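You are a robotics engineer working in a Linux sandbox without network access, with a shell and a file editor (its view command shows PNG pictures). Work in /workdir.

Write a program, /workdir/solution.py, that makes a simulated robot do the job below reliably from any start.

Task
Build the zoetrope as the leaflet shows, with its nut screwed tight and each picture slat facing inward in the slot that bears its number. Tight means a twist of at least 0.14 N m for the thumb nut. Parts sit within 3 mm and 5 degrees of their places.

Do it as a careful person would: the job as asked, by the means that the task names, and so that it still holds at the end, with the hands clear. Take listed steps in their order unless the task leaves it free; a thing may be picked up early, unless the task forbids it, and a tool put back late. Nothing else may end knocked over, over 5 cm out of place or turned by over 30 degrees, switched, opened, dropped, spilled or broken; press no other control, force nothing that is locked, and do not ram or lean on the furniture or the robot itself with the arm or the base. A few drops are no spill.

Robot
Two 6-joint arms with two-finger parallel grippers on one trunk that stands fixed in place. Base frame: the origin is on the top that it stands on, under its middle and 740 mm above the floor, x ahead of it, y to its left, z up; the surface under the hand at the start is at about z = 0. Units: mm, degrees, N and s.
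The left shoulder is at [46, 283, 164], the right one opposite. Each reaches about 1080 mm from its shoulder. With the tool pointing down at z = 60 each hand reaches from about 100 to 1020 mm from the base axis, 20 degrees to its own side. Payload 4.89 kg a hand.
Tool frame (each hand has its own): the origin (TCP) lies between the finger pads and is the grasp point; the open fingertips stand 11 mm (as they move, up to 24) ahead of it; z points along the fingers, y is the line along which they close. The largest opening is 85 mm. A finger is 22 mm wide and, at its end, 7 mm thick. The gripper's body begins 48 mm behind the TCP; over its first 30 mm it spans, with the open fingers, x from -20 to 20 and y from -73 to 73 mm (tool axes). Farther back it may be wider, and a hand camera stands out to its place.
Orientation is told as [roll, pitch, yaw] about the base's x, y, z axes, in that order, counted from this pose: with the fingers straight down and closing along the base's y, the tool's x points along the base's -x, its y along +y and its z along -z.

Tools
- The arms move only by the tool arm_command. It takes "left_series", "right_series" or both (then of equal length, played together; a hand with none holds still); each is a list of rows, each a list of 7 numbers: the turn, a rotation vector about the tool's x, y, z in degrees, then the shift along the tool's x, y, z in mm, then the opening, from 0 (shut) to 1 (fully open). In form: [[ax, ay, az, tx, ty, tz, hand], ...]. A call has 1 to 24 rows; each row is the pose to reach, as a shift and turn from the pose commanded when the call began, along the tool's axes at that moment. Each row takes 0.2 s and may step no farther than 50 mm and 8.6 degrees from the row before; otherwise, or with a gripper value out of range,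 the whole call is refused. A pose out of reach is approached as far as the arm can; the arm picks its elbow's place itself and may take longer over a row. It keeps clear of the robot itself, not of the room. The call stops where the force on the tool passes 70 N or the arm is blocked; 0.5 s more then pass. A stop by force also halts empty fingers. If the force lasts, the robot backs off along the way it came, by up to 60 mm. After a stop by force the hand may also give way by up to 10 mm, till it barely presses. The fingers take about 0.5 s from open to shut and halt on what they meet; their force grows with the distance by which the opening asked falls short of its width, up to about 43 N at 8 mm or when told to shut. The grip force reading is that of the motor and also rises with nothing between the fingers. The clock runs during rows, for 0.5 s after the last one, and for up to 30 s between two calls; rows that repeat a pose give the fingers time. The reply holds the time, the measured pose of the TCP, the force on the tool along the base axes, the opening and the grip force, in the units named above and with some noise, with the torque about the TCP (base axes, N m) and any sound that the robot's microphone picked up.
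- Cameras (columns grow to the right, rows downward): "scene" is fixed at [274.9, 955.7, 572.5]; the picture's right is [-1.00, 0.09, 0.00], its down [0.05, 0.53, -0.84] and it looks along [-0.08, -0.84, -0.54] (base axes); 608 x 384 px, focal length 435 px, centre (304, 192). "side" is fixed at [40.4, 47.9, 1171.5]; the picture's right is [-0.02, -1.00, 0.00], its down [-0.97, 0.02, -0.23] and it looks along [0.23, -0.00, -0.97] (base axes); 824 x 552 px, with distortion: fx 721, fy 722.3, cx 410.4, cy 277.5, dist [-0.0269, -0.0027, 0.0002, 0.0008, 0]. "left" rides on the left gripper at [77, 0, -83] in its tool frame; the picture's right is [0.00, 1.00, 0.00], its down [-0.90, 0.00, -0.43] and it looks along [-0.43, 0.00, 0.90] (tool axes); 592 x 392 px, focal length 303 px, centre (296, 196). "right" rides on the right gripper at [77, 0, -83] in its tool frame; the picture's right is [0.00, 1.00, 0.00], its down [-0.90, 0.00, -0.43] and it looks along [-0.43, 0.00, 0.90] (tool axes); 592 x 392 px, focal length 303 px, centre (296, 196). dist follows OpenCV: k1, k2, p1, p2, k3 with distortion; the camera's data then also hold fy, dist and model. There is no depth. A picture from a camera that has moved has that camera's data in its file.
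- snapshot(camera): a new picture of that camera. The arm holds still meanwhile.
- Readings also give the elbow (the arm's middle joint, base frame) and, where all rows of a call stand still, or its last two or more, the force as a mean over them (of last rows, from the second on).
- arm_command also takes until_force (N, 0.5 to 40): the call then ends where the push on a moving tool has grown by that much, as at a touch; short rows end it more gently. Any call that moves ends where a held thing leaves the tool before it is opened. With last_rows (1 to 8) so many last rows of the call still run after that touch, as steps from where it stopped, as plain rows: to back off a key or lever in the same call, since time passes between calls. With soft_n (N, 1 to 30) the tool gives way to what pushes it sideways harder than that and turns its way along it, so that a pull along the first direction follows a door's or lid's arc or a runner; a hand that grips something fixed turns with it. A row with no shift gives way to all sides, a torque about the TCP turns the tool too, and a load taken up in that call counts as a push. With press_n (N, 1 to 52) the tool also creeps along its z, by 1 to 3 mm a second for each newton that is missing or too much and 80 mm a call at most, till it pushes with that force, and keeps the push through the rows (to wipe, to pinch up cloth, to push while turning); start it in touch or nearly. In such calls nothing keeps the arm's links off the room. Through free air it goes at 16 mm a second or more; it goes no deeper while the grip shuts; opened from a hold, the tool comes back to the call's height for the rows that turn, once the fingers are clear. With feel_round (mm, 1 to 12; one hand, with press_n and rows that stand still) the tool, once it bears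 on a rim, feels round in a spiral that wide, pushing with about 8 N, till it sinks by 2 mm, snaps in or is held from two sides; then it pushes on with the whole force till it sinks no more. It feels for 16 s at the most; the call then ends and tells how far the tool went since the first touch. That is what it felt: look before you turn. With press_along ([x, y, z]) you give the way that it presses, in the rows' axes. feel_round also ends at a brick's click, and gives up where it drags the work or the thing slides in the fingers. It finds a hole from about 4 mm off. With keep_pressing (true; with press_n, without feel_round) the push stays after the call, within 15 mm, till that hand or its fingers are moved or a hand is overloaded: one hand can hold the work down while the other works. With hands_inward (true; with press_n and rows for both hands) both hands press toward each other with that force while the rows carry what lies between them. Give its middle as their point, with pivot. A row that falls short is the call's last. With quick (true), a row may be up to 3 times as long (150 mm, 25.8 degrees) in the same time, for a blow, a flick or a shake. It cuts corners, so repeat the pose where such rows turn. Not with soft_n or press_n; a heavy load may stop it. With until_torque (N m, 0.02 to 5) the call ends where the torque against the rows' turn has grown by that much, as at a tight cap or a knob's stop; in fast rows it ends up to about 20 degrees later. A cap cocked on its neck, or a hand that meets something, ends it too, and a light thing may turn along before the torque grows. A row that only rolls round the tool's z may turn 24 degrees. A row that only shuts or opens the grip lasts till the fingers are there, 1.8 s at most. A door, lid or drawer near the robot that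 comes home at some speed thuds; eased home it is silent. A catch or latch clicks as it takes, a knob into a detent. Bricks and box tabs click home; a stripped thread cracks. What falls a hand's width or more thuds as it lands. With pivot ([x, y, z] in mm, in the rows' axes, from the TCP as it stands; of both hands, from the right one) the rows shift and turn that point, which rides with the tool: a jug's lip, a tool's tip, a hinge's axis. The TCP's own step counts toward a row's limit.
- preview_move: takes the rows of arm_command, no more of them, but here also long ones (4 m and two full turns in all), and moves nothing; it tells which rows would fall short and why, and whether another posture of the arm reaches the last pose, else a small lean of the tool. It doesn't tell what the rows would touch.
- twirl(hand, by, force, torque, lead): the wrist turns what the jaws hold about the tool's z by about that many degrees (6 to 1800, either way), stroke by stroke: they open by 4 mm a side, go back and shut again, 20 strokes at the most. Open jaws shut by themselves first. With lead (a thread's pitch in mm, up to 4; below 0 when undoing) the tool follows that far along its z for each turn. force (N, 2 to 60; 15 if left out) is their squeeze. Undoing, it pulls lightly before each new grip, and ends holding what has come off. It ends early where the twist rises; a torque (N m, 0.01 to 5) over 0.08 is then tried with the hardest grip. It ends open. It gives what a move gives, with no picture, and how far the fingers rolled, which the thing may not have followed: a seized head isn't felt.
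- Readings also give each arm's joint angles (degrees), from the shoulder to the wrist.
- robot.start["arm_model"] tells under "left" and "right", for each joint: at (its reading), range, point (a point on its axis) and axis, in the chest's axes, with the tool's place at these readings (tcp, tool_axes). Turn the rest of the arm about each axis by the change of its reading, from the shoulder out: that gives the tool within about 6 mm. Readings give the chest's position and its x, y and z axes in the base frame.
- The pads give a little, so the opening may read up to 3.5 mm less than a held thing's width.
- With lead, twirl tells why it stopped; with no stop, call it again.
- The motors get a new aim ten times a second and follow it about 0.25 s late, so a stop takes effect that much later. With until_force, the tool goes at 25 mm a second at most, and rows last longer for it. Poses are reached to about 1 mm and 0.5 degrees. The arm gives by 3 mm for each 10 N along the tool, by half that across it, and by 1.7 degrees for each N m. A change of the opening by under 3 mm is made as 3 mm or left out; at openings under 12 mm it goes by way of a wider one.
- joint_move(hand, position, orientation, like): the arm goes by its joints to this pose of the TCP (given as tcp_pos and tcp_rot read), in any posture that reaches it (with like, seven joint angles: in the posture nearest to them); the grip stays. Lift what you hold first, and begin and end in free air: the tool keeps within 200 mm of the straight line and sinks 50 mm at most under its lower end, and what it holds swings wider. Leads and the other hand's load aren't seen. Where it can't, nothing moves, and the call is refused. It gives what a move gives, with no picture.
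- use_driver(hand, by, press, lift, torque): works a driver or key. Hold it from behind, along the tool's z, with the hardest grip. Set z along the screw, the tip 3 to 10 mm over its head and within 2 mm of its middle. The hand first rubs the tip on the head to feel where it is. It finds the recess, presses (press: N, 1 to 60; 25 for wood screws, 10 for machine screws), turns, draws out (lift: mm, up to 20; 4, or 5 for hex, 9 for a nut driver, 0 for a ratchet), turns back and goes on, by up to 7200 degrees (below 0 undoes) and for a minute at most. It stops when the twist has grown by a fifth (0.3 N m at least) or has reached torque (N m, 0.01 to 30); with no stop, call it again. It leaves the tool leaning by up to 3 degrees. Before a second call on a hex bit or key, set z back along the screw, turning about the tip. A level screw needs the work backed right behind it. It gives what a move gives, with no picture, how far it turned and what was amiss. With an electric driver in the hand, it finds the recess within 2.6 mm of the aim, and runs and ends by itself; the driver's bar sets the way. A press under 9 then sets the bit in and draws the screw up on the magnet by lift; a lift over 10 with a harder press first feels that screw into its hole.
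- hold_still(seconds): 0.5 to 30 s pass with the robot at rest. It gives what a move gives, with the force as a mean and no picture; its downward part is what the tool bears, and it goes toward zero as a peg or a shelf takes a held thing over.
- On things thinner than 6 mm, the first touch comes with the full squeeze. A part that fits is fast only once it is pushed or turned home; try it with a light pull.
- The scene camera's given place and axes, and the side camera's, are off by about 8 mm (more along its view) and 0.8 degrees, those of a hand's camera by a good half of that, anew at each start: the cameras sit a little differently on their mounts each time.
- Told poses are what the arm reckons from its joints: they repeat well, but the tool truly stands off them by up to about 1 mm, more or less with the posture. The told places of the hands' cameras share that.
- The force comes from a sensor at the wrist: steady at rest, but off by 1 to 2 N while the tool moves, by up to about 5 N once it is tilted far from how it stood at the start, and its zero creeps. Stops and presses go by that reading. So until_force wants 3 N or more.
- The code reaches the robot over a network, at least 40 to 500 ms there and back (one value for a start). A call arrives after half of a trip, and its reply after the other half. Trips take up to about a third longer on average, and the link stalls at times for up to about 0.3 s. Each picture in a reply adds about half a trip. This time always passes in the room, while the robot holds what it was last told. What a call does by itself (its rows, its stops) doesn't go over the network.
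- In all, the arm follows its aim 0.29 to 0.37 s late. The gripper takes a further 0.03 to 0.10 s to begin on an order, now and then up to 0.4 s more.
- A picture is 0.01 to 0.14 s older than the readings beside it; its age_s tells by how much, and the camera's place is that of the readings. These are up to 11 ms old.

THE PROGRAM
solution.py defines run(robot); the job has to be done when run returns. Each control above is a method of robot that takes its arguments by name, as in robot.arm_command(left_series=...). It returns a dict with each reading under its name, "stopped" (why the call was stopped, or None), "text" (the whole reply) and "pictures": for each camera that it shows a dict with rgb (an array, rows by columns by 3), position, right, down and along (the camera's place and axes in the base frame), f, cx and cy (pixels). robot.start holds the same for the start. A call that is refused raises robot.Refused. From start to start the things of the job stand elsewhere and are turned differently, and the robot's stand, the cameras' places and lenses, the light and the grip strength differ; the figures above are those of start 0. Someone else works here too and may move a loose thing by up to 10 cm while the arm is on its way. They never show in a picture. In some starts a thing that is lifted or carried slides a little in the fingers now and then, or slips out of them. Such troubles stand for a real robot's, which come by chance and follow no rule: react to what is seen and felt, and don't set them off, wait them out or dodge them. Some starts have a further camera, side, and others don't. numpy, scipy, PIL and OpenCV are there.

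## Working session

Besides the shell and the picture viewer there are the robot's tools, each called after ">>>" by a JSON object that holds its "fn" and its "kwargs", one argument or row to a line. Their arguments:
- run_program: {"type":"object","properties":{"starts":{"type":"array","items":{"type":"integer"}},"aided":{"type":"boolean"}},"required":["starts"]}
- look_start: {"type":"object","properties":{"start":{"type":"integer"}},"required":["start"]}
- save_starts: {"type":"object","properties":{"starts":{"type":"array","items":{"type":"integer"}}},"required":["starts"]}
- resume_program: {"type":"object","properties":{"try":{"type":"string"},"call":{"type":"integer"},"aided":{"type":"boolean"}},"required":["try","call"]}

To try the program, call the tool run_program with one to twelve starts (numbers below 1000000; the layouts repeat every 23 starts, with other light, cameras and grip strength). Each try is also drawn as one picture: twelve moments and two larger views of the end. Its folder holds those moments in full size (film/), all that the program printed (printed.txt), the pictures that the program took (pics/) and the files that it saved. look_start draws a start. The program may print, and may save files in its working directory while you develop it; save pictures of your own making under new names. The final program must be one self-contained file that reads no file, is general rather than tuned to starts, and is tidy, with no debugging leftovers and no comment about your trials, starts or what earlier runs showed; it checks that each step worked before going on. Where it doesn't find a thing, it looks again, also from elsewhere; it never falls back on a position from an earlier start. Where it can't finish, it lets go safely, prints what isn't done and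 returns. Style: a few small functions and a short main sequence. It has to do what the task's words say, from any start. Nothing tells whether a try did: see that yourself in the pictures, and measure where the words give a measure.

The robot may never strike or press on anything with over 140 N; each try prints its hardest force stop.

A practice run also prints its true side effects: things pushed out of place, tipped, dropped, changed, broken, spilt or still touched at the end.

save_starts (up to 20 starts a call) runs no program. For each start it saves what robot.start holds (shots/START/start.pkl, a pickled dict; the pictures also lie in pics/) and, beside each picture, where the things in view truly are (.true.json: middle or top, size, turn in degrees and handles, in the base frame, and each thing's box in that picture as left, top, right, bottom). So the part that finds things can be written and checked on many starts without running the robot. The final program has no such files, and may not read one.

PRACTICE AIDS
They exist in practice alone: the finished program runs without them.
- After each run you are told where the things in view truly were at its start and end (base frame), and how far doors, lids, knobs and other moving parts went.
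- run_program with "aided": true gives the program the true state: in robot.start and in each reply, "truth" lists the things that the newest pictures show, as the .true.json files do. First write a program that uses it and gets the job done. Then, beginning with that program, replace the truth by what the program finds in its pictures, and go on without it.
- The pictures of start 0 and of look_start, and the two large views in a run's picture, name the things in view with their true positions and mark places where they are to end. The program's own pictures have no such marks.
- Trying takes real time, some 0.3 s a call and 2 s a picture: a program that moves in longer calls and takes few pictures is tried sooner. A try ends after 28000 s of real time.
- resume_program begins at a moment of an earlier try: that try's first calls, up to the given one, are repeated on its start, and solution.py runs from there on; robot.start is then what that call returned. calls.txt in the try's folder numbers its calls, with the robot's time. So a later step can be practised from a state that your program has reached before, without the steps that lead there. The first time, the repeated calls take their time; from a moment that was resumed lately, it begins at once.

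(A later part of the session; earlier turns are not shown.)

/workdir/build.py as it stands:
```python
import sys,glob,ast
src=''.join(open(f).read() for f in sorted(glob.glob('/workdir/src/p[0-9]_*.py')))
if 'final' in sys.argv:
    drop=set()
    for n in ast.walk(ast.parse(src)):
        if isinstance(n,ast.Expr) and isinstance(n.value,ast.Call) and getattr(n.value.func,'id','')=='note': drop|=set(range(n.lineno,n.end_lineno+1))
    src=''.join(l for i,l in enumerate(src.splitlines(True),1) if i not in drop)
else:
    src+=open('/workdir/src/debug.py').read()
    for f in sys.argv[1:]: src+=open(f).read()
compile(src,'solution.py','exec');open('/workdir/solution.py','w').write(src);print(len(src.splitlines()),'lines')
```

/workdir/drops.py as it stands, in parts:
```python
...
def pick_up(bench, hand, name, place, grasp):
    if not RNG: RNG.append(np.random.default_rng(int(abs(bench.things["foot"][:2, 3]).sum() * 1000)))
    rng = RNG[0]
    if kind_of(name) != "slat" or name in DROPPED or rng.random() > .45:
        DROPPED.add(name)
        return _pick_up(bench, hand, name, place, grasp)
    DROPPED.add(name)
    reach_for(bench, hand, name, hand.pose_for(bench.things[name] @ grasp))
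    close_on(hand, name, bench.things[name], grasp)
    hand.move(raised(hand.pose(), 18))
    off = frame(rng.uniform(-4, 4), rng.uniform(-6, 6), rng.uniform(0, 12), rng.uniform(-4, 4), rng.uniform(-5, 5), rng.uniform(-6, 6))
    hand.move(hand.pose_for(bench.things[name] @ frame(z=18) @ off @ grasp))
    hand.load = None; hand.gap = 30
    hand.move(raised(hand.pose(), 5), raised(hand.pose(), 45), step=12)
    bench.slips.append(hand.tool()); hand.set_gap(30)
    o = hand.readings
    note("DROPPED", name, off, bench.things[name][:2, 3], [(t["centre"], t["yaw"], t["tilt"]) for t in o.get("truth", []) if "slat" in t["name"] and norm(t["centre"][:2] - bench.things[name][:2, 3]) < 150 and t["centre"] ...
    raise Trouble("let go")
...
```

>>> {"fn": "resume_program", "kwargs": {
  "try": "035_start121",
  "call": 206,
  "aided": true
}}

```text
start 121: the program ran to its end; ended at 523 s after 56 calls; force stops 0; side effects: none; picture: runs/042_start121/film.png
truly, at the start (base frame, mm): zoetrope foot middle [296.0, 66.0, 50.0], turned -72.0 degrees; steel collar middle [128.0, 89.0, 7.0], turned -79.0 degrees; slotted drum middle [276.0, 429.0, 13.0], turned -94.0 degrees; picture slat middle [265.0, -96.0, 53.0], turned -90.0 degrees; picture slat middle [170.0, 216.0, 53.0], turned -90.0 degrees; picture slat middle [360.0, 216.0, 53.0], turned -90.0 degrees; picture slat middle [170.0, -96.0, 53.0], turned -90.0 degrees; picture slat middle [265.0, 216.0, 53.0], turned -90.0 degrees; picture slat middle [360.0, -96.0, 53.0], turned -90.0 degrees; picture slat middle [170.0, 280.0, 53.0], turned -90.0 degrees; picture slat middle [265.0, -160.0, 53.0], turned -90.0 degrees; picture slat middle [360.0, -160.0, 53.0], turned -90.0 degrees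; picture slat middle [265.0, 280.0, 53.0], turned -90.0 degrees; picture slat middle [170.0, -160.0, 53.0], turned -90.0 degrees; picture slat middle [360.0, 280.0, 53.0], turned -90.0 degrees; red hoop middle [317.0, -342.0, 10.0], turned -125.0 degrees
truly, at the end (base frame, mm): zoetrope foot middle [245.0, 22.0, 50.0], turned -74.0 degrees; slotted drum middle [245.0, 22.0, 77.0], turned -90.0 degrees; picture slat middle [265.0, -96.0, 53.0], turned -90.0 degrees; picture slat middle [170.0, 216.0, 53.0], turned -90.0 degrees; picture slat middle [360.0, 216.0, 53.0], turned -90.0 degrees; picture slat middle [170.0, -96.0, 53.0], turned -90.0 degrees; picture slat middle [267.0, 216.0, 53.0], turned -90.0 degrees; picture slat middle [360.0, -96.0, 53.0], turned -90.0 degrees; picture slat middle [170.0, 280.0, 53.0], turned -90.0 degrees; picture slat middle [265.0, -160.0, 53.0], turned -90.0 degrees; picture slat middle [360.0, -160.0, 53.0], turned -90.0 degrees; picture slat middle [245.0, 105.0, 117.0], turned 0.0 degrees; picture slat middle [170.0, -160.0, 53.0], turned -90.0 degrees; picture slat middle [360.0, 280.0, 53.0], turned -90.0 degrees; red hoop middle [317.0, -342.0, 10.0], turned -125.0 degrees; thumb nut middle [245.0, 22.0, 100.0], turned -141.0 degrees
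None
```

```bash
cd /workdir; grep -v "reply\| stray -\?[0-9]* [TF]\|get a view\| pic " runs/042_start121/log.txt | head -34 | cut -c1-170
```

```text
435 #7 found stray <[264.2 255.3 50.5 -1.15 -0.24 42.0]> tipped 0.77 TRUE [[[263.0 256.0 51.0] -89.0 43]]
435 #8 chose lift the slat left [264.3 260.3 59.9 88.8 0.00 0.00] cost 19.8 room 8.08
448 #11 feel left [-0.02 0.13 -0.30 -0.15 -0.20 0.00] [0.70 -0.20 0.90] None
448 #11 before closing [264.3 260.4 59.6 88.7 -0.20 0.00] [0.70 -0.20 0.90]
449 #12 closed 10 4.00 27.5 [0.40 0.10 0.90]
449 #13 truth-in-hand 10 [-0.87 0.24 -0.63] tilt 42 42.2 at [264.3 260.4 59.7] gap 4.00
451 #15 truth-in-hand 10 [-0.96 0.48 -0.33] tilt 42 42.2 at [264.6 260.3 115.0] gap 4.00
451 #16 chose put it down left [385.1 135.9 52.2 -0.08 -0.18 25.0] cost 10.0 room 14.0
458 #18 feel left [-0.06 -0.64 -0.02 0.18 -0.12 -0.10] [1.90 -0.40 -0.30] None
475 #30 found stray <[370.0 121.5 -0.80 -149.3 0.45 0.06]> True 1.15 TRUE [[[370.0 122.0 2.00] 121.0 90]]
475 #31 chose take the stray left [369.8 121.4 18.1 30.7 -0.45 -0.00] cost 9.44 room 10.1
486 #34 feel left [0.67 -0.22 3.64 0.23 -0.15 -0.10] [-0.20 -0.70 2.10] stopped in row 3 (left hand): the force on the tool changed by as much as was asked; the commanded
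487 #35 before closing [370.3 121.4 24.1 30.9 -0.70 -0.20] [0.70 -0.10 0.30]
489 #36 closed stray 36.0 27.5 [0.80 -0.30 0.70]
489 #37 truth-in-hand stray [0.18 -0.03 -0.80] tilt 90 0.73 at [370.3 121.3 24.1] gap 36.0
490 #39 truth-in-hand stray [0.14 -0.16 -1.20] tilt 90 0.73 at [370.2 121.4 78.7] gap 36.0
490 #40 chose hand the slat over left [349.0 217.8 192.2 60.0 45.0 -0.00] cost 50 room 13.8
494 #42 chose take the slat right [327.9 178.6 204.7 -30.2 0.14 45.2] cost 5.54 room 49.3
501 #45 feel right [-0.01 -0.03 0.16 -0.06 -0.04 -0.10] [1.30 0.60 1.40] None
502 #46 closed 10 4.00 26.9 [2.10 0.80 1.60]
514 #50 truth-in-hand!! 10 [-0.13 -0.11 3.10] tilt 16 16.1 at [274.3 133.2 205.1] gap 4.00
517 #51 truth-in-hand!! 10 [0.10 -0.10 3.05] tilt 0 0.00 at [244.6 107.9 195.7] gap 4.00
517 #52 truth-in-hand!! 10 [0.10 -0.10 3.05] tilt 0 0.00 at [244.6 107.9 195.7] gap 4.00
517 #52 measure drum right <[245.0 21.6 64.0 0.21 0.00 0.00]> support 0.99 moved 0.64
518 #53 truth-in-hand!! 10 [0.90 0.20 2.95] tilt 0 0.00 at [244.8 108.2 191.6] gap 4.00
521 #54 truth-in-hand!! 10 [0.31 -0.32 3.35] tilt 0 0.10 at [244.4 107.6 159.0] gap 4.00
521 #54 feel right [0.02 -0.05 1.85 -0.01 0.00 -0.10] [0.50 0.50 1.80] stopped in row 4 (right hand): the force on the tool changed by as much as was asked; the commanded
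521 #54 lower 10 [0 0] short 1.85
523 #56 END cpu 12.3
```

```bash
cd /workdir; sed -i 's/rng.random() > .45/rng.random() > .3/' drops.py; python3 build.py drops.py
```

```text
1534 lines
```

>>> {"fn": "run_program", "kwargs": {
  "starts": [138,139,140,141,142,143,144,145,146,147,148,149],
  "aided": true
}}

```text
start 138: the program ran to its end; ended at 678 s after 359 calls; force stops 0; side effects: zt slat12 is still touched; picture: runs/043_start138/film.png
truly, at the start (base frame, mm): zoetrope foot middle [294.0, 30.0, 50.0], turned -105.0 degrees; steel collar middle [145.0, 112.0, 7.0], turned -75.0 degrees; slotted drum middle [313.0, 429.0, 13.0], turned -96.0 degrees; picture slat middle [265.0, -96.0, 53.0], turned -90.0 degrees; picture slat middle [170.0, 216.0, 53.0], turned -90.0 degrees; picture slat middle [360.0, 216.0, 53.0], turned -90.0 degrees; picture slat middle [170.0, -96.0, 53.0], turned -90.0 degrees; picture slat middle [265.0, 216.0, 53.0], turned -90.0 degrees; picture slat middle [360.0, -96.0, 53.0], turned -90.0 degrees; picture slat middle [170.0, 280.0, 53.0], turned -90.0 degrees; picture slat middle [265.0, -160.0, 53.0], turned -90.0 degrees; picture slat middle [360.0, -160.0, 53.0], turned -90.0 degrees; picture slat middle [265.0, 280.0, 53.0], turned -90.0 degrees; picture slat middle [170.0, -160.0, 53.0], turned -90.0 degrees; picture slat middle [360.0, 280.0, 53.0], turned -90.0 degrees; red hoop middle [286.0, -341.0, 10.0], turned -62.0 degrees
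truly, at the end (base frame, mm): zoetrope foot middle [294.0, 29.0, 50.0], turned -105.0 degrees; steel collar middle [294.0, 30.0, 57.0], turned -75.0 degrees; slotted drum middle [294.0, 30.0, 77.0], turned -105.0 degrees; picture slat middle [265.0, -96.0, 53.0], turned -90.0 degrees; picture slat middle [170.0, 216.0, 53.0], turned -90.0 degrees; picture slat middle [360.0, 216.0, 53.0], turned -90.0 degrees; picture slat middle [170.0, -96.0, 53.0], turned -90.0 degrees; picture slat middle [265.0, 216.0, 53.0], turned -90.0 degrees; picture slat middle [360.0, -96.0, 53.0], turned -90.0 degrees; picture slat middle [170.0, 280.0, 53.0], turned -90.0 degrees; picture slat middle [265.0, -160.0, 53.0], turned -90.0 degrees; picture slat middle [360.0, -160.0, 53.0], turned -90.0 degrees; picture slat middle [315.0, 110.0, 117.0], turned -15.0 degrees; picture slat middle [357.0, 92.0, 117.0], turned -45.0 degrees; picture slat middle [341.0, 211.0, 216.0], turned -30.0 degrees; red hoop middle [286.0, -341.0, 10.0], turned -62.0 degrees
Stopped because there is no clear way for the left hand. Not done: slat 12, slat 1, slat 2, slat 3, slat 4, slat 5, slat 6, slat 7, slat 8, slat 9
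The hands could not be cleared.

start 139: the program ran to its end; ended at 624 s after 338 calls; force stops 0; side effects: zt slat12 is still touched; picture: runs/043_start139/film.png
truly, at the start (base frame, mm): zoetrope foot middle [293.0, 63.0, 50.0], turned -102.0 degrees; steel collar middle [106.0, 98.0, 7.0], turned -120.0 degrees; slotted drum middle [257.0, 464.0, 13.0], turned -120.0 degrees; picture slat middle [265.0, -96.0, 53.0], turned -90.0 degrees; picture slat middle [170.0, 216.0, 53.0], turned -90.0 degrees; picture slat middle [360.0, 216.0, 53.0], turned -90.0 degrees; picture slat middle [170.0, -96.0, 53.0], turned -90.0 degrees; picture slat middle [265.0, 216.0, 53.0], turned -90.0 degrees; picture slat middle [360.0, -96.0, 53.0], turned -90.0 degrees; picture slat middle [170.0, 280.0, 53.0], turned -90.0 degrees; picture slat middle [265.0, -160.0, 53.0], turned -90.0 degrees; picture slat middle [360.0, -160.0, 53.0], turned -90.0 degrees; picture slat middle [265.0, 280.0, 53.0], turned -90.0 degrees; picture slat middle [170.0, -160.0, 53.0], turned -90.0 degrees; picture slat middle [360.0, 280.0, 53.0], turned -90.0 degrees; red hoop middle [266.0, -344.0, 10.0], turned -92.0 degrees
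truly, at the end (base frame, mm): zoetrope foot middle [292.0, 62.0, 50.0], turned -101.0 degrees; steel collar middle [292.0, 63.0, 57.0], turned -120.0 degrees; slotted drum middle [292.0, 62.0, 77.0], turned -120.0 degrees; picture slat middle [265.0, -96.0, 53.0], turned -90.0 degrees; picture slat middle [170.0, 216.0, 53.0], turned -90.0 degrees; picture slat middle [360.0, 216.0, 53.0], turned -90.0 degrees; picture slat middle [170.0, -96.0, 53.0], turned -90.0 degrees; picture slat middle [265.0, 216.0, 53.0], turned -90.0 degrees; picture slat middle [360.0, -96.0, 53.0], turned -90.0 degrees; picture slat middle [170.0, 280.0, 53.0], turned -90.0 degrees; picture slat middle [265.0, -160.0, 53.0], turned -90.0 degrees; picture slat middle [360.0, -160.0, 53.0], turned -90.0 degrees; picture slat middle [334.0, 137.0, 118.0], turned -30.0 degrees; picture slat middle [368.0, 107.0, 117.0], turned -60.0 degrees; picture slat middle [342.0, 244.0, 216.0], turned 135.0 degrees; red hoop middle [266.0, -344.0, 10.0], turned -92.0 degrees
Stopped because there is no clear way for the left hand. Not done: slat 12, slat 1, slat 2, slat 3, slat 4, slat 5, slat 6, slat 7, slat 8, slat 9
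The hands could not be cleared.

start 140: the program ran to its end; ended at 892 s after 460 calls; force stops 0; side effects: none; picture: runs/043_start140/film.png
truly, at the start (base frame, mm): zoetrope foot middle [358.0, 108.0, 50.0], turned -90.0 degrees; steel collar middle [205.0, 120.0, 7.0], turned -103.0 degrees; slotted drum middle [275.0, 488.0, 13.0], turned -104.0 degrees; picture slat middle [315.0, -46.0, 53.0], turned -90.0 degrees; picture slat middle [220.0, 266.0, 53.0], turned -90.0 degrees; picture slat middle [410.0, 266.0, 53.0], turned -90.0 degrees; picture slat middle [220.0, -46.0, 53.0], turned -90.0 degrees; picture slat middle [315.0, 266.0, 53.0], turned -90.0 degrees; picture slat middle [410.0, -46.0, 53.0], turned -90.0 degrees; picture slat middle [220.0, 330.0, 53.0], turned -90.0 degrees; picture slat middle [315.0, -110.0, 53.0], turned -90.0 degrees; picture slat middle [410.0, -110.0, 53.0], turned -90.0 degrees; picture slat middle [315.0, 330.0, 53.0], turned -90.0 degrees; picture slat middle [220.0, -110.0, 53.0], turned -90.0 degrees; picture slat middle [410.0, 330.0, 53.0], turned -90.0 degrees; red hoop middle [231.0, -279.0, 10.0], turned -88.0 degrees
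truly, at the end (base frame, mm): zoetrope foot middle [358.0, 108.0, 50.0], turned -90.0 degrees; steel collar middle [358.0, 108.0, 57.0], turned -103.0 degrees; slotted drum middle [358.0, 108.0, 77.0], turned -105.0 degrees; picture slat middle [444.0, 85.0, 117.0], turned -105.0 degrees; picture slat middle [421.0, 45.0, 117.0], turned -135.0 degrees; picture slat middle [380.0, 24.0, 118.0], turned -165.0 degrees; picture slat middle [336.0, 26.0, 118.0], turned 165.0 degrees; picture slat middle [295.0, 45.0, 117.0], turned 135.0 degrees; picture slat middle [355.0, -54.0, 21.0], turned -87.0 degrees; picture slat middle [220.0, 330.0, 53.0], turned -90.0 degrees; picture slat middle [315.0, -110.0, 53.0], turned -90.0 degrees; picture slat middle [410.0, -110.0, 53.0], turned -90.0 degrees; picture slat middle [380.0, 194.0, 117.0], turned -15.0 degrees; picture slat middle [421.0, 171.0, 117.0], turned -45.0 degrees; picture slat middle [444.0, 131.0, 117.0], turned -75.0 degrees; red hoop middle [231.0, -279.0, 10.0], turned -88.0 degrees
Stopped because there is no way to free the slat. Not done: slat 6, slat 7, slat 8, slat 9

start 141: the program ran to its end; ended at 806 s after 465 calls; force stops 0; side effects: none; picture: runs/043_start141/film.png
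truly, at the start (base frame, mm): zoetrope foot middle [322.0, 113.0, 50.0], turned -85.0 degrees; steel collar middle [191.0, 178.0, 7.0], turned -70.0 degrees; slotted drum middle [275.0, 469.0, 13.0], turned -88.0 degrees; picture slat middle [315.0, -46.0, 53.0], turned -90.0 degrees; picture slat middle [220.0, 266.0, 53.0], turned -90.0 degrees; picture slat middle [410.0, 266.0, 53.0], turned -90.0 degrees; picture slat middle [220.0, -46.0, 53.0], turned -90.0 degrees; picture slat middle [315.0, 266.0, 53.0], turned -90.0 degrees; picture slat middle [410.0, -46.0, 53.0], turned -90.0 degrees; picture slat middle [220.0, 330.0, 53.0], turned -90.0 degrees; picture slat middle [315.0, -110.0, 53.0], turned -90.0 degrees; picture slat middle [410.0, -110.0, 53.0], turned -90.0 degrees; picture slat middle [315.0, 330.0, 53.0], turned -90.0 degrees; picture slat middle [220.0, -110.0, 53.0], turned -90.0 degrees; picture slat middle [410.0, 330.0, 53.0], turned -90.0 degrees; red hoop middle [203.0, -257.0, 10.0], turned -89.0 degrees
truly, at the end (base frame, mm): zoetrope foot middle [322.0, 112.0, 50.0], turned -86.0 degrees; steel collar middle [322.0, 112.0, 57.0], turned -63.0 degrees; slotted drum middle [322.0, 112.0, 77.0], turned -90.0 degrees; picture slat middle [315.0, -46.0, 53.0], turned -90.0 degrees; picture slat middle [220.0, 266.0, 53.0], turned -90.0 degrees; picture slat middle [410.0, 266.0, 53.0], turned -90.0 degrees; picture slat middle [220.0, -46.0, 53.0], turned -90.0 degrees; picture slat middle [315.0, 266.0, 53.0], turned -90.0 degrees; picture slat middle [410.0, -46.0, 53.0], turned -90.0 degrees; picture slat middle [220.0, 330.0, 53.0], turned -90.0 degrees; picture slat middle [315.0, -110.0, 53.0], turned -90.0 degrees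; picture slat middle [410.0, -110.0, 53.0], turned -90.0 degrees; picture slat middle [321.0, 198.0, 118.0], turned 0.0 degrees; picture slat middle [364.0, 187.0, 118.0], turned -30.0 degrees; picture slat middle [442.0, 381.0, 2.0], turned 12.0 degrees; red hoop middle [203.0, -257.0, 10.0], turned -89.0 degrees
Stopped because the fingers missed the slat. Not done: slat 12, slat 1, slat 2, slat 3, slat 4, slat 5, slat 6, slat 7, slat 8, slat 9

start 142: the program ran to its end; ended at 1362 s after 610 calls; force stops 0; side effects: none; picture: runs/043_start142/film.png
truly, at the start (base frame, mm): zoetrope foot middle [342.0, 132.0, 50.0], turned -81.0 degrees; steel collar middle [164.0, 91.0, 7.0], turned -91.0 degrees; slotted drum middle [258.0, 490.0, 13.0], turned -96.0 degrees; picture slat middle [315.0, -46.0, 53.0], turned -90.0 degrees; picture slat middle [220.0, 266.0, 53.0], turned -90.0 degrees; picture slat middle [410.0, 266.0, 53.0], turned -90.0 degrees; picture slat middle [220.0, -46.0, 53.0], turned -90.0 degrees; picture slat middle [315.0, 266.0, 53.0], turned -90.0 degrees; picture slat middle [410.0, -46.0, 53.0], turned -90.0 degrees; picture slat middle [220.0, 330.0, 53.0], turned -90.0 degrees; picture slat middle [315.0, -110.0, 53.0], turned -90.0 degrees; picture slat middle [410.0, -110.0, 53.0], turned -90.0 degrees; picture slat middle [315.0, 330.0, 53.0], turned -90.0 degrees; picture slat middle [220.0, -110.0, 53.0], turned -90.0 degrees; picture slat middle [410.0, 330.0, 53.0], turned -90.0 degrees; red hoop middle [353.0, -303.0, 10.0], turned -102.0 degrees
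truly, at the end (base frame, mm): zoetrope foot middle [341.0, 131.0, 50.0], turned -81.0 degrees; steel collar middle [342.0, 131.0, 57.0], turned -91.0 degrees; slotted drum middle [341.0, 132.0, 77.0], turned -91.0 degrees; picture slat middle [430.0, 130.0, 117.0], turned -91.0 degrees; picture slat middle [412.0, 89.0, 117.0], turned -121.0 degrees; picture slat middle [384.0, 54.0, 117.0], turned -151.0 degrees; picture slat middle [339.0, 46.0, 118.0], turned 180.0 degrees; picture slat middle [297.0, 58.0, 118.0], turned 150.0 degrees; picture slat middle [418.0, -102.0, 37.0], turned 92.0 degrees; picture slat middle [220.0, 330.0, 53.0], turned -90.0 degrees; picture slat middle [315.0, -110.0, 53.0], turned -90.0 degrees; picture slat middle [410.0, -110.0, 53.0], turned -90.0 degrees; picture slat middle [343.0, 218.0, 118.0], turned -1.0 degrees; picture slat middle [387.0, 208.0, 117.0], turned -31.0 degrees; picture slat middle [419.0, 175.0, 117.0], turned -61.0 degrees; red hoop middle [353.0, -303.0, 10.0], turned -102.0 degrees
Stopped because there is no way to lift the slat. Not done: slat 6, slat 7, slat 8, slat 9

start 143: the program ran to its end; ended at 1077 s after 555 calls; force stops 0; side effects: none; picture: runs/043_start143/film.png
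truly, at the start (base frame, mm): zoetrope foot middle [331.0, 78.0, 50.0], turned -99.0 degrees; steel collar middle [140.0, 112.0, 7.0], turned -86.0 degrees; slotted drum middle [421.0, 515.0, 13.0], turned -94.0 degrees; picture slat middle [315.0, -46.0, 53.0], turned -90.0 degrees; picture slat middle [220.0, 266.0, 53.0], turned -90.0 degrees; picture slat middle [410.0, 266.0, 53.0], turned -90.0 degrees; picture slat middle [220.0, -46.0, 53.0], turned -90.0 degrees; picture slat middle [315.0, 266.0, 53.0], turned -90.0 degrees; picture slat middle [410.0, -46.0, 53.0], turned -90.0 degrees; picture slat middle [220.0, 330.0, 53.0], turned -90.0 degrees; picture slat middle [315.0, -110.0, 53.0], turned -90.0 degrees; picture slat middle [410.0, -110.0, 53.0], turned -90.0 degrees; picture slat middle [315.0, 330.0, 53.0], turned -90.0 degrees; picture slat middle [220.0, -110.0, 53.0], turned -90.0 degrees; picture slat middle [410.0, 330.0, 53.0], turned -90.0 degrees; red hoop middle [237.0, -264.0, 10.0], turned -101.0 degrees
truly, at the end (base frame, mm): zoetrope foot middle [331.0, 78.0, 50.0], turned -99.0 degrees; steel collar middle [332.0, 78.0, 57.0], turned -86.0 degrees; slotted drum middle [331.0, 78.0, 77.0], turned -107.0 degrees; picture slat middle [416.0, 52.0, 117.0], turned -107.0 degrees; picture slat middle [391.0, 12.0, 117.0], turned -137.0 degrees; picture slat middle [350.0, -6.0, 118.0], turned -167.0 degrees; picture slat middle [305.0, -4.0, 118.0], turned 163.0 degrees; picture slat middle [268.0, 20.0, 118.0], turned 133.0 degrees; picture slat middle [247.0, 59.0, 118.0], turned 103.0 degrees; picture slat middle [249.0, 103.0, 118.0], turned 73.0 degrees; picture slat middle [273.0, 141.0, 118.0], turned 44.0 degrees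; picture slat middle [313.0, 159.0, 117.0], turned 13.0 degrees; picture slat middle [357.0, 163.0, 117.0], turned -17.0 degrees; picture slat middle [396.0, 139.0, 117.0], turned -47.0 degrees; picture slat middle [418.0, 98.0, 117.0], turned -77.0 degrees; red hoop middle [237.0, -264.0, 10.0], turned -101.0 degrees

start 144: the program ran to its end; ended at 174 s after 261 calls; force stops 0; side effects: none; picture: runs/043_start144/film.png
truly, at the start (base frame, mm): zoetrope foot middle [296.0, 66.0, 50.0], turned -72.0 degrees; steel collar middle [128.0, 89.0, 7.0], turned -79.0 degrees; slotted drum middle [276.0, 429.0, 13.0], turned -94.0 degrees; picture slat middle [265.0, -96.0, 53.0], turned -90.0 degrees; picture slat middle [170.0, 216.0, 53.0], turned -90.0 degrees; picture slat middle [360.0, 216.0, 53.0], turned -90.0 degrees; picture slat middle [170.0, -96.0, 53.0], turned -90.0 degrees; picture slat middle [265.0, 216.0, 53.0], turned -90.0 degrees; picture slat middle [360.0, -96.0, 53.0], turned -90.0 degrees; picture slat middle [170.0, 280.0, 53.0], turned -90.0 degrees; picture slat middle [265.0, -160.0, 53.0], turned -90.0 degrees; picture slat middle [360.0, -160.0, 53.0], turned -90.0 degrees; picture slat middle [265.0, 280.0, 53.0], turned -90.0 degrees; picture slat middle [170.0, -160.0, 53.0], turned -90.0 degrees; picture slat middle [360.0, 280.0, 53.0], turned -90.0 degrees; red hoop middle [317.0, -342.0, 10.0], turned -125.0 degrees
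truly, at the end (base frame, mm): zoetrope foot middle [296.0, 66.0, 50.0], turned -72.0 degrees; steel collar middle [296.0, 66.0, 57.0], turned -78.0 degrees; slotted drum middle [276.0, 429.0, 13.0], turned -94.0 degrees; picture slat middle [265.0, -96.0, 53.0], turned -90.0 degrees; picture slat middle [170.0, 216.0, 53.0], turned -90.0 degrees; picture slat middle [360.0, 216.0, 53.0], turned -90.0 degrees; picture slat middle [170.0, -96.0, 53.0], turned -90.0 degrees; picture slat middle [265.0, 216.0, 53.0], turned -90.0 degrees; picture slat middle [360.0, -96.0, 53.0], turned -90.0 degrees; picture slat middle [170.0, 280.0, 53.0], turned -90.0 degrees; picture slat middle [265.0, -160.0, 53.0], turned -90.0 degrees; picture slat middle [360.0, -160.0, 53.0], turned -90.0 degrees; picture slat middle [265.0, 280.0, 53.0], turned -90.0 degrees; picture slat middle [170.0, -160.0, 53.0], turned -90.0 degrees; picture slat middle [360.0, 280.0, 53.0], turned -90.0 degrees; red hoop middle [317.0, -342.0, 10.0], turned -125.0 degrees
Stopped because there is no way to get a view. Not done: taking the nut before the drum overhangs it, the drum, starting the nut, tightening the nut, tuning the cameras, slat 10, slat 11, slat 12, slat 1, slat 2, slat 3, slat 4, slat 5, slat 6, slat 7, slat 8, slat 9
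The hands could not be cleared.

start 145: the program ran to its end; ended at 180 s after 158 calls; force stops 0; side effects: none; picture: runs/043_start145/film.png
truly, at the start (base frame, mm): zoetrope foot middle [337.0, 130.0, 50.0], turned -104.0 degrees; steel collar middle [165.0, 145.0, 7.0], turned -56.0 degrees; slotted drum middle [260.0, 462.0, 13.0], turned -90.0 degrees; picture slat middle [315.0, -46.0, 53.0], turned -90.0 degrees; picture slat middle [220.0, 266.0, 53.0], turned -90.0 degrees; picture slat middle [410.0, 266.0, 53.0], turned -90.0 degrees; picture slat middle [220.0, -46.0, 53.0], turned -90.0 degrees; picture slat middle [315.0, 266.0, 53.0], turned -90.0 degrees; picture slat middle [410.0, -46.0, 53.0], turned -90.0 degrees; picture slat middle [220.0, 330.0, 53.0], turned -90.0 degrees; picture slat middle [315.0, -110.0, 53.0], turned -90.0 degrees; picture slat middle [410.0, -110.0, 53.0], turned -90.0 degrees; picture slat middle [315.0, 330.0, 53.0], turned -90.0 degrees; picture slat middle [220.0, -110.0, 53.0], turned -90.0 degrees; picture slat middle [410.0, 330.0, 53.0], turned -90.0 degrees; red hoop middle [373.0, -289.0, 10.0], turned -125.0 degrees
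truly, at the end (base frame, mm): zoetrope foot middle [337.0, 130.0, 50.0], turned -104.0 degrees; steel collar middle [336.0, 130.0, 57.0], turned -58.0 degrees; slotted drum middle [336.0, 130.0, 77.0], turned -90.0 degrees; picture slat middle [315.0, -46.0, 53.0], turned -90.0 degrees; picture slat middle [220.0, 266.0, 53.0], turned -90.0 degrees; picture slat middle [410.0, 266.0, 53.0], turned -90.0 degrees; picture slat middle [220.0, -46.0, 53.0], turned -90.0 degrees; picture slat middle [315.0, 266.0, 53.0], turned -90.0 degrees; picture slat middle [410.0, -46.0, 53.0], turned -90.0 degrees; picture slat middle [220.0, 330.0, 53.0], turned -90.0 degrees; picture slat middle [315.0, -110.0, 53.0], turned -90.0 degrees; picture slat middle [410.0, -110.0, 53.0], turned -90.0 degrees; picture slat middle [315.0, 330.0, 53.0], turned -90.0 degrees; picture slat middle [220.0, -110.0, 53.0], turned -90.0 degrees; picture slat middle [410.0, 330.0, 53.0], turned -90.0 degrees; red hoop middle [373.0, -289.0, 10.0], turned -125.0 degrees
Stopped because there is no way to take the nut. Not done: starting the nut, tightening the nut, tuning the cameras, slat 10, slat 11, slat 12, slat 1, slat 2, slat 3, slat 4, slat 5, slat 6, slat 7, slat 8, slat 9

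start 146: the program ran to its end; ended at 837 s after 435 calls; force stops 0; side effects: none; picture: runs/043_start146/film.png
truly, at the start (base frame, mm): zoetrope foot middle [354.0, 140.0, 50.0], turned -103.0 degrees; steel collar middle [183.0, 82.0, 7.0], turned -92.0 degrees; slotted drum middle [275.0, 514.0, 13.0], turned -106.0 degrees; picture slat middle [315.0, -46.0, 53.0], turned -90.0 degrees; picture slat middle [220.0, 266.0, 53.0], turned -90.0 degrees; picture slat middle [410.0, 266.0, 53.0], turned -90.0 degrees; picture slat middle [220.0, -46.0, 53.0], turned -90.0 degrees; picture slat middle [315.0, 266.0, 53.0], turned -90.0 degrees; picture slat middle [410.0, -46.0, 53.0], turned -90.0 degrees; picture slat middle [220.0, 330.0, 53.0], turned -90.0 degrees; picture slat middle [315.0, -110.0, 53.0], turned -90.0 degrees; picture slat middle [410.0, -110.0, 53.0], turned -90.0 degrees; picture slat middle [315.0, 330.0, 53.0], turned -90.0 degrees; picture slat middle [220.0, -110.0, 53.0], turned -90.0 degrees; picture slat middle [410.0, 330.0, 53.0], turned -90.0 degrees; red hoop middle [318.0, -291.0, 10.0], turned -101.0 degrees
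truly, at the end (base frame, mm): zoetrope foot middle [354.0, 139.0, 50.0], turned -103.0 degrees; steel collar middle [354.0, 139.0, 57.0], turned -91.0 degrees; slotted drum middle [353.0, 139.0, 77.0], turned -105.0 degrees; picture slat middle [433.0, 118.0, 117.0], turned -105.0 degrees; picture slat middle [416.0, 76.0, 117.0], turned -135.0 degrees; picture slat middle [375.0, 56.0, 118.0], turned -165.0 degrees; picture slat middle [331.0, 57.0, 118.0], turned 165.0 degrees; picture slat middle [292.0, 79.0, 118.0], turned 135.0 degrees; picture slat middle [273.0, 118.0, 117.0], turned 105.0 degrees; picture slat middle [155.0, 310.0, 2.0], turned -65.0 degrees; picture slat middle [315.0, -110.0, 53.0], turned -90.0 degrees; picture slat middle [410.0, -110.0, 53.0], turned -90.0 degrees; picture slat middle [375.0, 219.0, 117.0], turned -15.0 degrees; picture slat middle [417.0, 202.0, 117.0], turned -45.0 degrees; picture slat middle [434.0, 160.0, 117.0], turned -75.0 degrees; red hoop middle [318.0, -291.0, 10.0], turned -101.0 degrees
Stopped because there is no way to get a view. Not done: slat 7, slat 8, slat 9

start 147: the program ran to its end; ended at 1193 s after 418 calls; force stops 0; side effects: none; picture: runs/043_start147/film.png
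truly, at the start (base frame, mm): zoetrope foot middle [306.0, 37.0, 50.0], turned -110.0 degrees; steel collar middle [132.0, 89.0, 7.0], turned -62.0 degrees; slotted drum middle [287.0, 459.0, 13.0], turned -110.0 degrees; picture slat middle [265.0, -96.0, 53.0], turned -90.0 degrees; picture slat middle [170.0, 216.0, 53.0], turned -90.0 degrees; picture slat middle [360.0, 216.0, 53.0], turned -90.0 degrees; picture slat middle [170.0, -96.0, 53.0], turned -90.0 degrees; picture slat middle [265.0, 216.0, 53.0], turned -90.0 degrees; picture slat middle [360.0, -96.0, 53.0], turned -90.0 degrees; picture slat middle [170.0, 280.0, 53.0], turned -90.0 degrees; picture slat middle [265.0, -160.0, 53.0], turned -90.0 degrees; picture slat middle [360.0, -160.0, 53.0], turned -90.0 degrees; picture slat middle [265.0, 280.0, 53.0], turned -90.0 degrees; picture slat middle [170.0, -160.0, 53.0], turned -90.0 degrees; picture slat middle [360.0, 280.0, 53.0], turned -90.0 degrees; red hoop middle [276.0, -360.0, 10.0], turned -113.0 degrees
truly, at the end (base frame, mm): zoetrope foot middle [305.0, 36.0, 50.0], turned -109.0 degrees; steel collar middle [305.0, 36.0, 57.0], turned -60.0 degrees; slotted drum middle [305.0, 36.0, 77.0], turned -105.0 degrees; picture slat middle [265.0, -96.0, 53.0], turned -90.0 degrees; picture slat middle [170.0, 216.0, 53.0], turned -90.0 degrees; picture slat middle [360.0, 216.0, 53.0], turned -90.0 degrees; picture slat middle [168.0, -96.0, 53.0], turned -90.0 degrees; picture slat middle [265.0, 216.0, 53.0], turned -90.0 degrees; picture slat middle [360.0, -96.0, 53.0], turned -90.0 degrees; picture slat middle [170.0, 280.0, 53.0], turned -90.0 degrees; picture slat middle [265.0, -160.0, 53.0], turned -90.0 degrees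; picture slat middle [360.0, -160.0, 53.0], turned -90.0 degrees; picture slat middle [328.0, 122.0, 117.0], turned -15.0 degrees; picture slat middle [173.0, -123.0, 53.0], turned -90.0 degrees; picture slat middle [360.0, 280.0, 53.0], turned -90.0 degrees; red hoop middle [276.0, -360.0, 10.0], turned -113.0 degrees
Stopped because slat 11 is not in its rack. Not done: slat 11, slat 12, slat 1, slat 2, slat 3, slat 4, slat 5, slat 6, slat 7, slat 8, slat 9

start 148: the program ran to its end; ended at 1405 s after 789 calls; force stops 0; side effects: none; picture: runs/043_start148/film.png
truly, at the start (base frame, mm): zoetrope foot middle [338.0, 120.0, 50.0], turned -103.0 degrees; steel collar middle [185.0, 156.0, 7.0], turned -115.0 degrees; slotted drum middle [242.0, 505.0, 13.0], turned -98.0 degrees; picture slat middle [315.0, -46.0, 53.0], turned -90.0 degrees; picture slat middle [220.0, 266.0, 53.0], turned -90.0 degrees; picture slat middle [410.0, 266.0, 53.0], turned -90.0 degrees; picture slat middle [220.0, -46.0, 53.0], turned -90.0 degrees; picture slat middle [315.0, 266.0, 53.0], turned -90.0 degrees; picture slat middle [410.0, -46.0, 53.0], turned -90.0 degrees; picture slat middle [220.0, 330.0, 53.0], turned -90.0 degrees; picture slat middle [315.0, -110.0, 53.0], turned -90.0 degrees; picture slat middle [410.0, -110.0, 53.0], turned -90.0 degrees; picture slat middle [315.0, 330.0, 53.0], turned -90.0 degrees; picture slat middle [220.0, -110.0, 53.0], turned -90.0 degrees; picture slat middle [410.0, 330.0, 53.0], turned -90.0 degrees; red hoop middle [348.0, -289.0, 10.0], turned -94.0 degrees
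truly, at the end (base frame, mm): zoetrope foot middle [338.0, 119.0, 50.0], turned -103.0 degrees; steel collar middle [338.0, 119.0, 57.0], turned -115.0 degrees; slotted drum middle [338.0, 119.0, 77.0], turned -89.0 degrees; picture slat middle [427.0, 120.0, 117.0], turned -89.0 degrees; picture slat middle [410.0, 79.0, 117.0], turned -119.0 degrees; picture slat middle [381.0, 46.0, 118.0], turned -149.0 degrees; picture slat middle [339.0, 34.0, 118.0], turned -179.0 degrees; picture slat middle [295.0, 44.0, 118.0], turned 151.0 degrees; picture slat middle [261.0, 74.0, 117.0], turned 121.0 degrees; picture slat middle [255.0, 118.0, 117.0], turned 91.0 degrees; picture slat middle [260.0, 163.0, 117.0], turned 61.0 degrees; picture slat middle [293.0, 194.0, 118.0], turned 31.0 degrees; picture slat middle [336.0, 208.0, 117.0], turned 1.0 degrees; picture slat middle [381.0, 197.0, 117.0], turned -29.0 degrees; picture slat middle [409.0, 162.0, 117.0], turned -59.0 degrees; red hoop middle [348.0, -289.0, 10.0], turned -94.0 degrees

start 149: the program ran to its end; ended at 1127 s after 565 calls; force stops 0; side effects: none; picture: runs/043_start149/film.png
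truly, at the start (base frame, mm): zoetrope foot middle [362.0, 127.0, 50.0], turned -114.0 degrees; steel collar middle [166.0, 101.0, 7.0], turned -119.0 degrees; slotted drum middle [363.0, 516.0, 13.0], turned -78.0 degrees; picture slat middle [315.0, -46.0, 53.0], turned -90.0 degrees; picture slat middle [220.0, 266.0, 53.0], turned -90.0 degrees; picture slat middle [410.0, 266.0, 53.0], turned -90.0 degrees; picture slat middle [220.0, -46.0, 53.0], turned -90.0 degrees; picture slat middle [315.0, 266.0, 53.0], turned -90.0 degrees; picture slat middle [410.0, -46.0, 53.0], turned -90.0 degrees; picture slat middle [220.0, 330.0, 53.0], turned -90.0 degrees; picture slat middle [315.0, -110.0, 53.0], turned -90.0 degrees; picture slat middle [410.0, -110.0, 53.0], turned -90.0 degrees; picture slat middle [315.0, 330.0, 53.0], turned -90.0 degrees; picture slat middle [220.0, -110.0, 53.0], turned -90.0 degrees; picture slat middle [410.0, 330.0, 53.0], turned -90.0 degrees; red hoop middle [234.0, -305.0, 10.0], turned -98.0 degrees
truly, at the end (base frame, mm): zoetrope foot middle [362.0, 126.0, 50.0], turned -114.0 degrees; steel collar middle [362.0, 126.0, 57.0], turned -119.0 degrees; slotted drum middle [362.0, 126.0, 77.0], turned -75.0 degrees; picture slat middle [448.0, 150.0, 117.0], turned -75.0 degrees; picture slat middle [448.0, 103.0, 117.0], turned -105.0 degrees; picture slat middle [423.0, 66.0, 118.0], turned -135.0 degrees; picture slat middle [384.0, 46.0, 117.0], turned -165.0 degrees; picture slat middle [341.0, 46.0, 117.0], turned 165.0 degrees; picture slat middle [302.0, 65.0, 118.0], turned 135.0 degrees; picture slat middle [279.0, 103.0, 118.0], turned 105.0 degrees; picture slat middle [282.0, 147.0, 117.0], turned 75.0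 degrees; picture slat middle [302.0, 185.0, 118.0], turned 45.0 degrees; picture slat middle [340.0, 206.0, 117.0], turned 15.0 degrees; picture slat middle [383.0, 206.0, 117.0], turned -15.0 degrees; picture slat middle [425.0, 189.0, 117.0], turned -45.0 degrees; red hoop middle [234.0, -305.0, 10.0], turned -98.0 degrees
```

```bash
cd /workdir; for s in 144 145; do echo "== $s"; sed -n '/STEP taking the nut/,$p' runs/043_start$s/log.txt | grep -v " pic \|reply" | awk '/TROUBLE/{n++} n<3' | cut -c1-190 | head -60; done
```

```text
== 144
89 #79 STEP taking the nut before the drum overhangs it
94 #81 chose take the nut right [128.1 -29.0 27.0 165.0 -15.0 0.00] cost 78.1 room 3.48
94 #82 chose get a view right [128.1 -29.0 117.0 165.0 -15.0 0.00] cost 0 room 43.4
101 #85 measure nut right <[123.5 -16.2 0.00 0.00 0.00 0.00]> support 0.66 moved 11.7
101 #86 chose take the nut right [127.7 -17.3 27.0 165.0 -15.0 0.00] cost 61.0 room 9.14
101 #87 chose get a view right [127.7 -17.3 117.0 165.0 -15.0 0.00] cost 0 room 30.6
103 #89 measure nut right <[123.9 -16.2 0.00 0.00 0.00 0.00]> support 0.47 moved 0.40
107 #92 feel right [-0.27 0.36 -0.30 0.30 0.30 0.10] [-0.30 0.00 1.40] None
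107 #92 before closing [127.8 -17.0 26.7 165.3 -14.7 0.10] [-0.30 0.00 1.40]
108 #93 closed nut 29.3 31.8 [-0.30 -0.10 1.10]
110 #97 TROUBLE the nut slipped out of the fingers [0 0]
112 #98 feel right [-0.20 -0.50 0.10 0.00 0.10 0.00] [0.00 0.30 0.40] None
112 #99 chose take the nut right [128.1 -17.4 27.0 165.0 -15.0 0.00] cost 60.1 room 9.44
112 #100 chose get a view right [128.1 -17.4 117.0 165.0 -15.0 0.00] cost 0 room 31.0
114 #102 measure nut right <[95.5 -9.19 0.00 0.00 0.00 0.00]> support 0.56 moved 29.3
114 #103 chose get a view right [99.7 -10.3 147.0 165.0 -15.0 0.00] cost 5 room 13.7
116 #105 measure nut right <[96.4 -9.62 0.00 0.00 0.00 0.00]> support 0.47 moved 1.00
116 #105 unreachable right [[105.0 -9.62 27.0 0.00 30.0 0.00]]
116 #106 chose take the nut right [105.0 -9.62 27.0 180.0 -30.0 0.00] cost 113.4 room 7.06
116 #107 chose get a view right [105.0 -9.62 117.0 180.0 -30.0 0.00] cost 0 room 14.0
120 #109 measure nut right <[96.1 -10.3 0.00 0.00 0.00 0.00]> support 0.66 moved 0.70
125 #112 feel right [-0.01 -0.24 0.30 0.40 0.10 0.00] [-0.30 0.90 1.80] None
125 #112 before closing [104.7 -10.5 27.3 180.4 -29.9 0.00] [-0.30 0.90 1.80]
126 #113 closed nut 29.3 32.0 [-0.40 0.50 1.90]
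128 #117 preview right hand would fall short: row 2, 3, 4 (row 2: the arm would meet the robot's body; short by 53.0 mm and 24.0 degrees; no clear posture reaches the last pose from here; it
128 #117 unreachable right [[311.4 -340.0 27.4 0.00 -30.0 0.00]]
128 #118 preview right hand would fall short: row 2, 3, 4 (row 2: the arm would meet the robot's body; short by 47.0 mm and 21.0 degrees; no clear posture reaches the last pose from here; it
128 #118 unreachable right [[331.4 -340.0 27.4 0.00 -30.0 0.00]]
128 #119 preview right hand would fall short: row 2, 3, 4 (row 2: the arm would meet the robot's body; short by 64.0 mm and 28.0 degrees; no clear posture reaches the last pose from here; it
128 #119 unreachable right [[331.4 -360.0 27.4 0.00 -30.0 0.00]]
128 #120 preview right hand would fall short: row 4 (row 4: the arm would meet the robot's body; short by 19.0 mm and 0.0 degrees; no clear posture reaches the last pose from here; it does w
128 #120 unreachable right [[171.4 100.0 27.4 0.00 -30.0 0.00]]
128 #121 preview right hand would fall short: row 2, 3, 4 (row 2: the arm would meet the robot's body; short by 60.0 mm and 45.0 degrees; another posture of the arm reaches the last pose)
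128 #121 unreachable right [[151.4 -240.0 27.4 -0.00 -30.0 0.00]]
128 #121 unreachable right [[151.4 120.0 27.4 0.00 -30.0 0.00]]
128 #122 preview right hand would fall short: row 2, 3, 4 (row 2: the arm would meet the robot's body; short by 39.0 mm and 18.0 degrees; another posture of the arm reaches the last pose)
128 #122 unreachable right [[351.4 -340.0 27.4 0.00 -30.0 0.00]]
128 #123 preview right hand would fall short: row 2, 3, 4 (row 2: the arm would meet the robot's body; short by 67.0 mm and 47.0 degrees; no clear posture reaches the last pose from here; it
128 #123 unreachable right [[151.4 -260.0 27.4 -0.00 -30.0 0.00]]
128 #124 preview right hand would fall short: row 2, 3, 4 (row 2: the arm would meet the robot's body; short by 51.0 mm and 24.0 degrees; another posture of the arm reaches the last pose)
128 #124 unreachable right [[331.4 -320.0 27.4 -0.00 -30.0 0.00]]
128 #125 preview right hand would fall short: row 2, 3, 4 (row 2: the arm would meet the robot's body; short by 58.0 mm and 28.0 degrees; no clear posture reaches the last pose from here; it
128 #125 unreachable right [[311.4 -320.0 27.4 -0.00 -30.0 0.00]]
128 #125 unreachable right [[151.4 100.0 27.4 0.00 -30.0 0.00]]
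128 #126 preview right hand would fall short: row 2, 3, 4 (row 2: the arm would meet the robot's body; short by 75.0 mm and 34.0 degrees; no clear posture reaches the last pose from here; it
128 #126 unreachable right [[311.4 -360.0 27.4 0.00 -30.0 0.00]]
128 #127 preview right hand would fall short: row 2, 3, 4 (row 2: the arm would meet the robot's body; short by 44.0 mm and 19.0 degrees; another posture of the arm reaches the last pose)
128 #127 unreachable right [[351.4 -360.0 27.4 -0.00 -30.0 0.00]]
128 #127 unreachable right [[151.4 140.0 27.4 0.00 -30.0 0.00]]
128 #128 preview right hand would fall short: row 2, 3, 4 (row 2: the arm would meet the robot's body; short by 109.0 mm and 36.0 degrees; another posture of the arm reaches the last pose)
128 #128 unreachable right [[411.4 -460.0 27.4 -0.00 -30.0 0.00]]
128 #129 preview right hand would fall short: row 3, 4 (row 3: joint 3 at its end (1 is at the shoulder); short by 12.0 mm and 4.0 degrees; no clear posture reaches the last pose from here; 
128 #129 unreachable right [[411.4 480.0 27.4 0.00 -30.0 0.00]]
128 #130 preview right hand would fall short: row 3, 4 (row 3: the arm is stretched; short by 25.0 mm and 8.0 degrees; no clear posture reaches the last pose from here; it does with the tool
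128 #130 unreachable right [[411.4 500.0 27.4 0.00 -30.0 0.00]]
128 #131 preview right hand would fall short: row 3, 4 (row 3: the arm would meet the robot's body; short by 40.0 mm and 12.0 degrees; no clear posture reaches the last pose from here)
128 #131 unreachable right [[411.4 520.0 27.4 0.00 -30.0 0.00]]
128 #132 preview right hand would fall short: row 3, 4 (row 3: the arm would meet the robot's body; short by 79.0 mm and 22.0 degrees; no clear posture reaches the last pose from here)
128 #132 unreachable right [[391.4 560.0 27.4 0.00 -30.0 0.00]]
128 #133 preview right hand would fall short: row 3, 4 (row 3: the arm is stretched; short by 71.0 mm and 20.0 degrees; no clear posture reaches the last pose from here)
== 145
87 #75 STEP taking the nut before the drum overhangs it
90 #77 chose take the nut right [176.0 36.6 24.5 60.0 0.00 0.00] cost 0.01 room 12.3
90 #78 chose get a view right [176.0 36.6 114.5 60.0 0.00 0.00] cost 0 room 29.6
94 #80 measure nut right <[180.4 42.0 0.00 0.00 0.00 0.00]> support 0.56 moved 6.98
98 #83 feel right [0.38 0.33 0.00 -0.10 -0.10 0.10] [0.70 0.10 0.10] None
98 #83 before closing [180.8 42.3 24.5 59.9 -0.10 0.10] [0.70 0.10 0.10]
100 #84 closed nut 0.00 24.4 [0.70 0.10 0.10]
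102 #87 TROUBLE the fingers missed the nut [0 0]
104 #88 feel right [-0.20 -0.20 0.30 0.00 0.00 0.00] [0.50 0.00 0.20] None
104 #89 chose take the nut right [180.4 42.0 24.5 60.0 0.00 0.00] cost 0.00 room 19.2
104 #90 chose get a view right [180.4 42.0 114.5 60.0 0.00 0.00] cost 0 room 44.1
106 #92 measure nut right <[165.4 30.0 0.00 0.00 0.00 0.00]> support 0.00 moved 19.2
106 #93 chose get a view right [420.0 -170.0 380.0 -0.00 25.0 0.00] cost 0 room 158.5
110 #95 spot nut right <[268.0 64.3 0.00 0.00 0.00 0.00]> 1.00
110 #96 chose get a view right [268.0 64.3 114.5 60.0 0.00 0.00] cost 0 room 63.1
114 #98 measure nut right <[267.6 62.9 0.00 0.00 0.00 0.00]> support 0.75 moved 1.45
114 #99 chose take the nut right [267.6 62.9 24.5 45.0 0.00 0.00] cost 0.52 room 13.3
114 #100 chose get a view right [267.6 62.9 114.5 45.0 0.00 0.00] cost 0 room 60.5
116 #102 measure nut right <[267.8 62.5 0.00 0.00 0.00 0.00]> support 0.72 moved 0.50
119 #105 feel right [-0.35 -0.28 0.40 0.40 0.20 -0.30] [0.50 -0.50 -0.40] None
119 #105 before closing [267.5 62.2 24.9 45.4 0.20 -0.30] [0.50 -0.50 -0.40]
121 #106 closed nut 28.8 31.4 [0.40 -1.10 -0.30]
122 #109 STEP the drum
123 #112 TROUBLE the nut slipped out of the fingers [0 0]
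127 #114 chose get a view left [336.4 130.3 150.0 0.00 0.00 0.00] cost 0 room 36.5
130 #116 measure foot left <[336.7 130.1 0.00 0.00 0.00 0.00]> support 0.90 moved 0.41
130 #116 unreachable left [[257.1 465.6 33.0 120.0 35.0 0.00]]
130 #117 chose take the drum left [265.8 460.6 33.0 0.00 35.0 0.00] cost 4.52 room 12.0
130 #118 chose get a view left [265.8 460.6 123.0 -0.00 35.0 0.00] cost 0.14 room 12.0
134 #120 measure drum left <[260.4 461.9 0.00 0.03 0.00 0.00]> support 0.92 moved 1.35
137 #123 feel left [0.35 -0.05 -0.10 -0.33 -0.20 -0.30] [-0.30 0.50 -1.40] None
137 #123 before closing [266.6 461.8 32.9 -0.30 34.8 -0.30] [-0.30 0.50 -1.40]
139 #124 closed drum 27.9 30.6 [-0.50 0.70 -1.60]
139 #125 truth-in-hand drum [0.31 0.37 0.21] tilt 0 0.32 at [266.7 461.7 32.9] gap 27.9
140 #127 truth-in-hand drum [-0.24 0.17 -0.41] tilt 0 0.32 at [265.9 461.9 87.7] gap 27.9
140 #128 chose put the drum on left [343.1 130.1 96.9 0.00 35.0 0.00] cost 1.04 room 23.7
143 #130 truth-in-hand drum [-0.07 0.19 -0.29] tilt 0 0.20 at [343.1 129.8 151.7] gap 27.9
143 #130 grip drum <[-13.6 0.00 30.6 180.0 35.0 180.0]> seen <[-13.7 0.38 30.3 179.5 34.5 179.8]> 0.88
146 #132 feel left [-0.25 0.32 0.80 -0.31 -0.20 -0.07] [0.30 0.30 -4.10] None
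146 #132 lower drum [0 0] short 0.80
148 #133 feel left [-0.10 0.00 3.70 0.10 0.00 0.00] [0.20 -0.10 -4.60] stopped in row 1 (left hand): the force on the tool changed by as much as was asked; the commanded pose now lies on the
150 #135 STEP starting the nut
```

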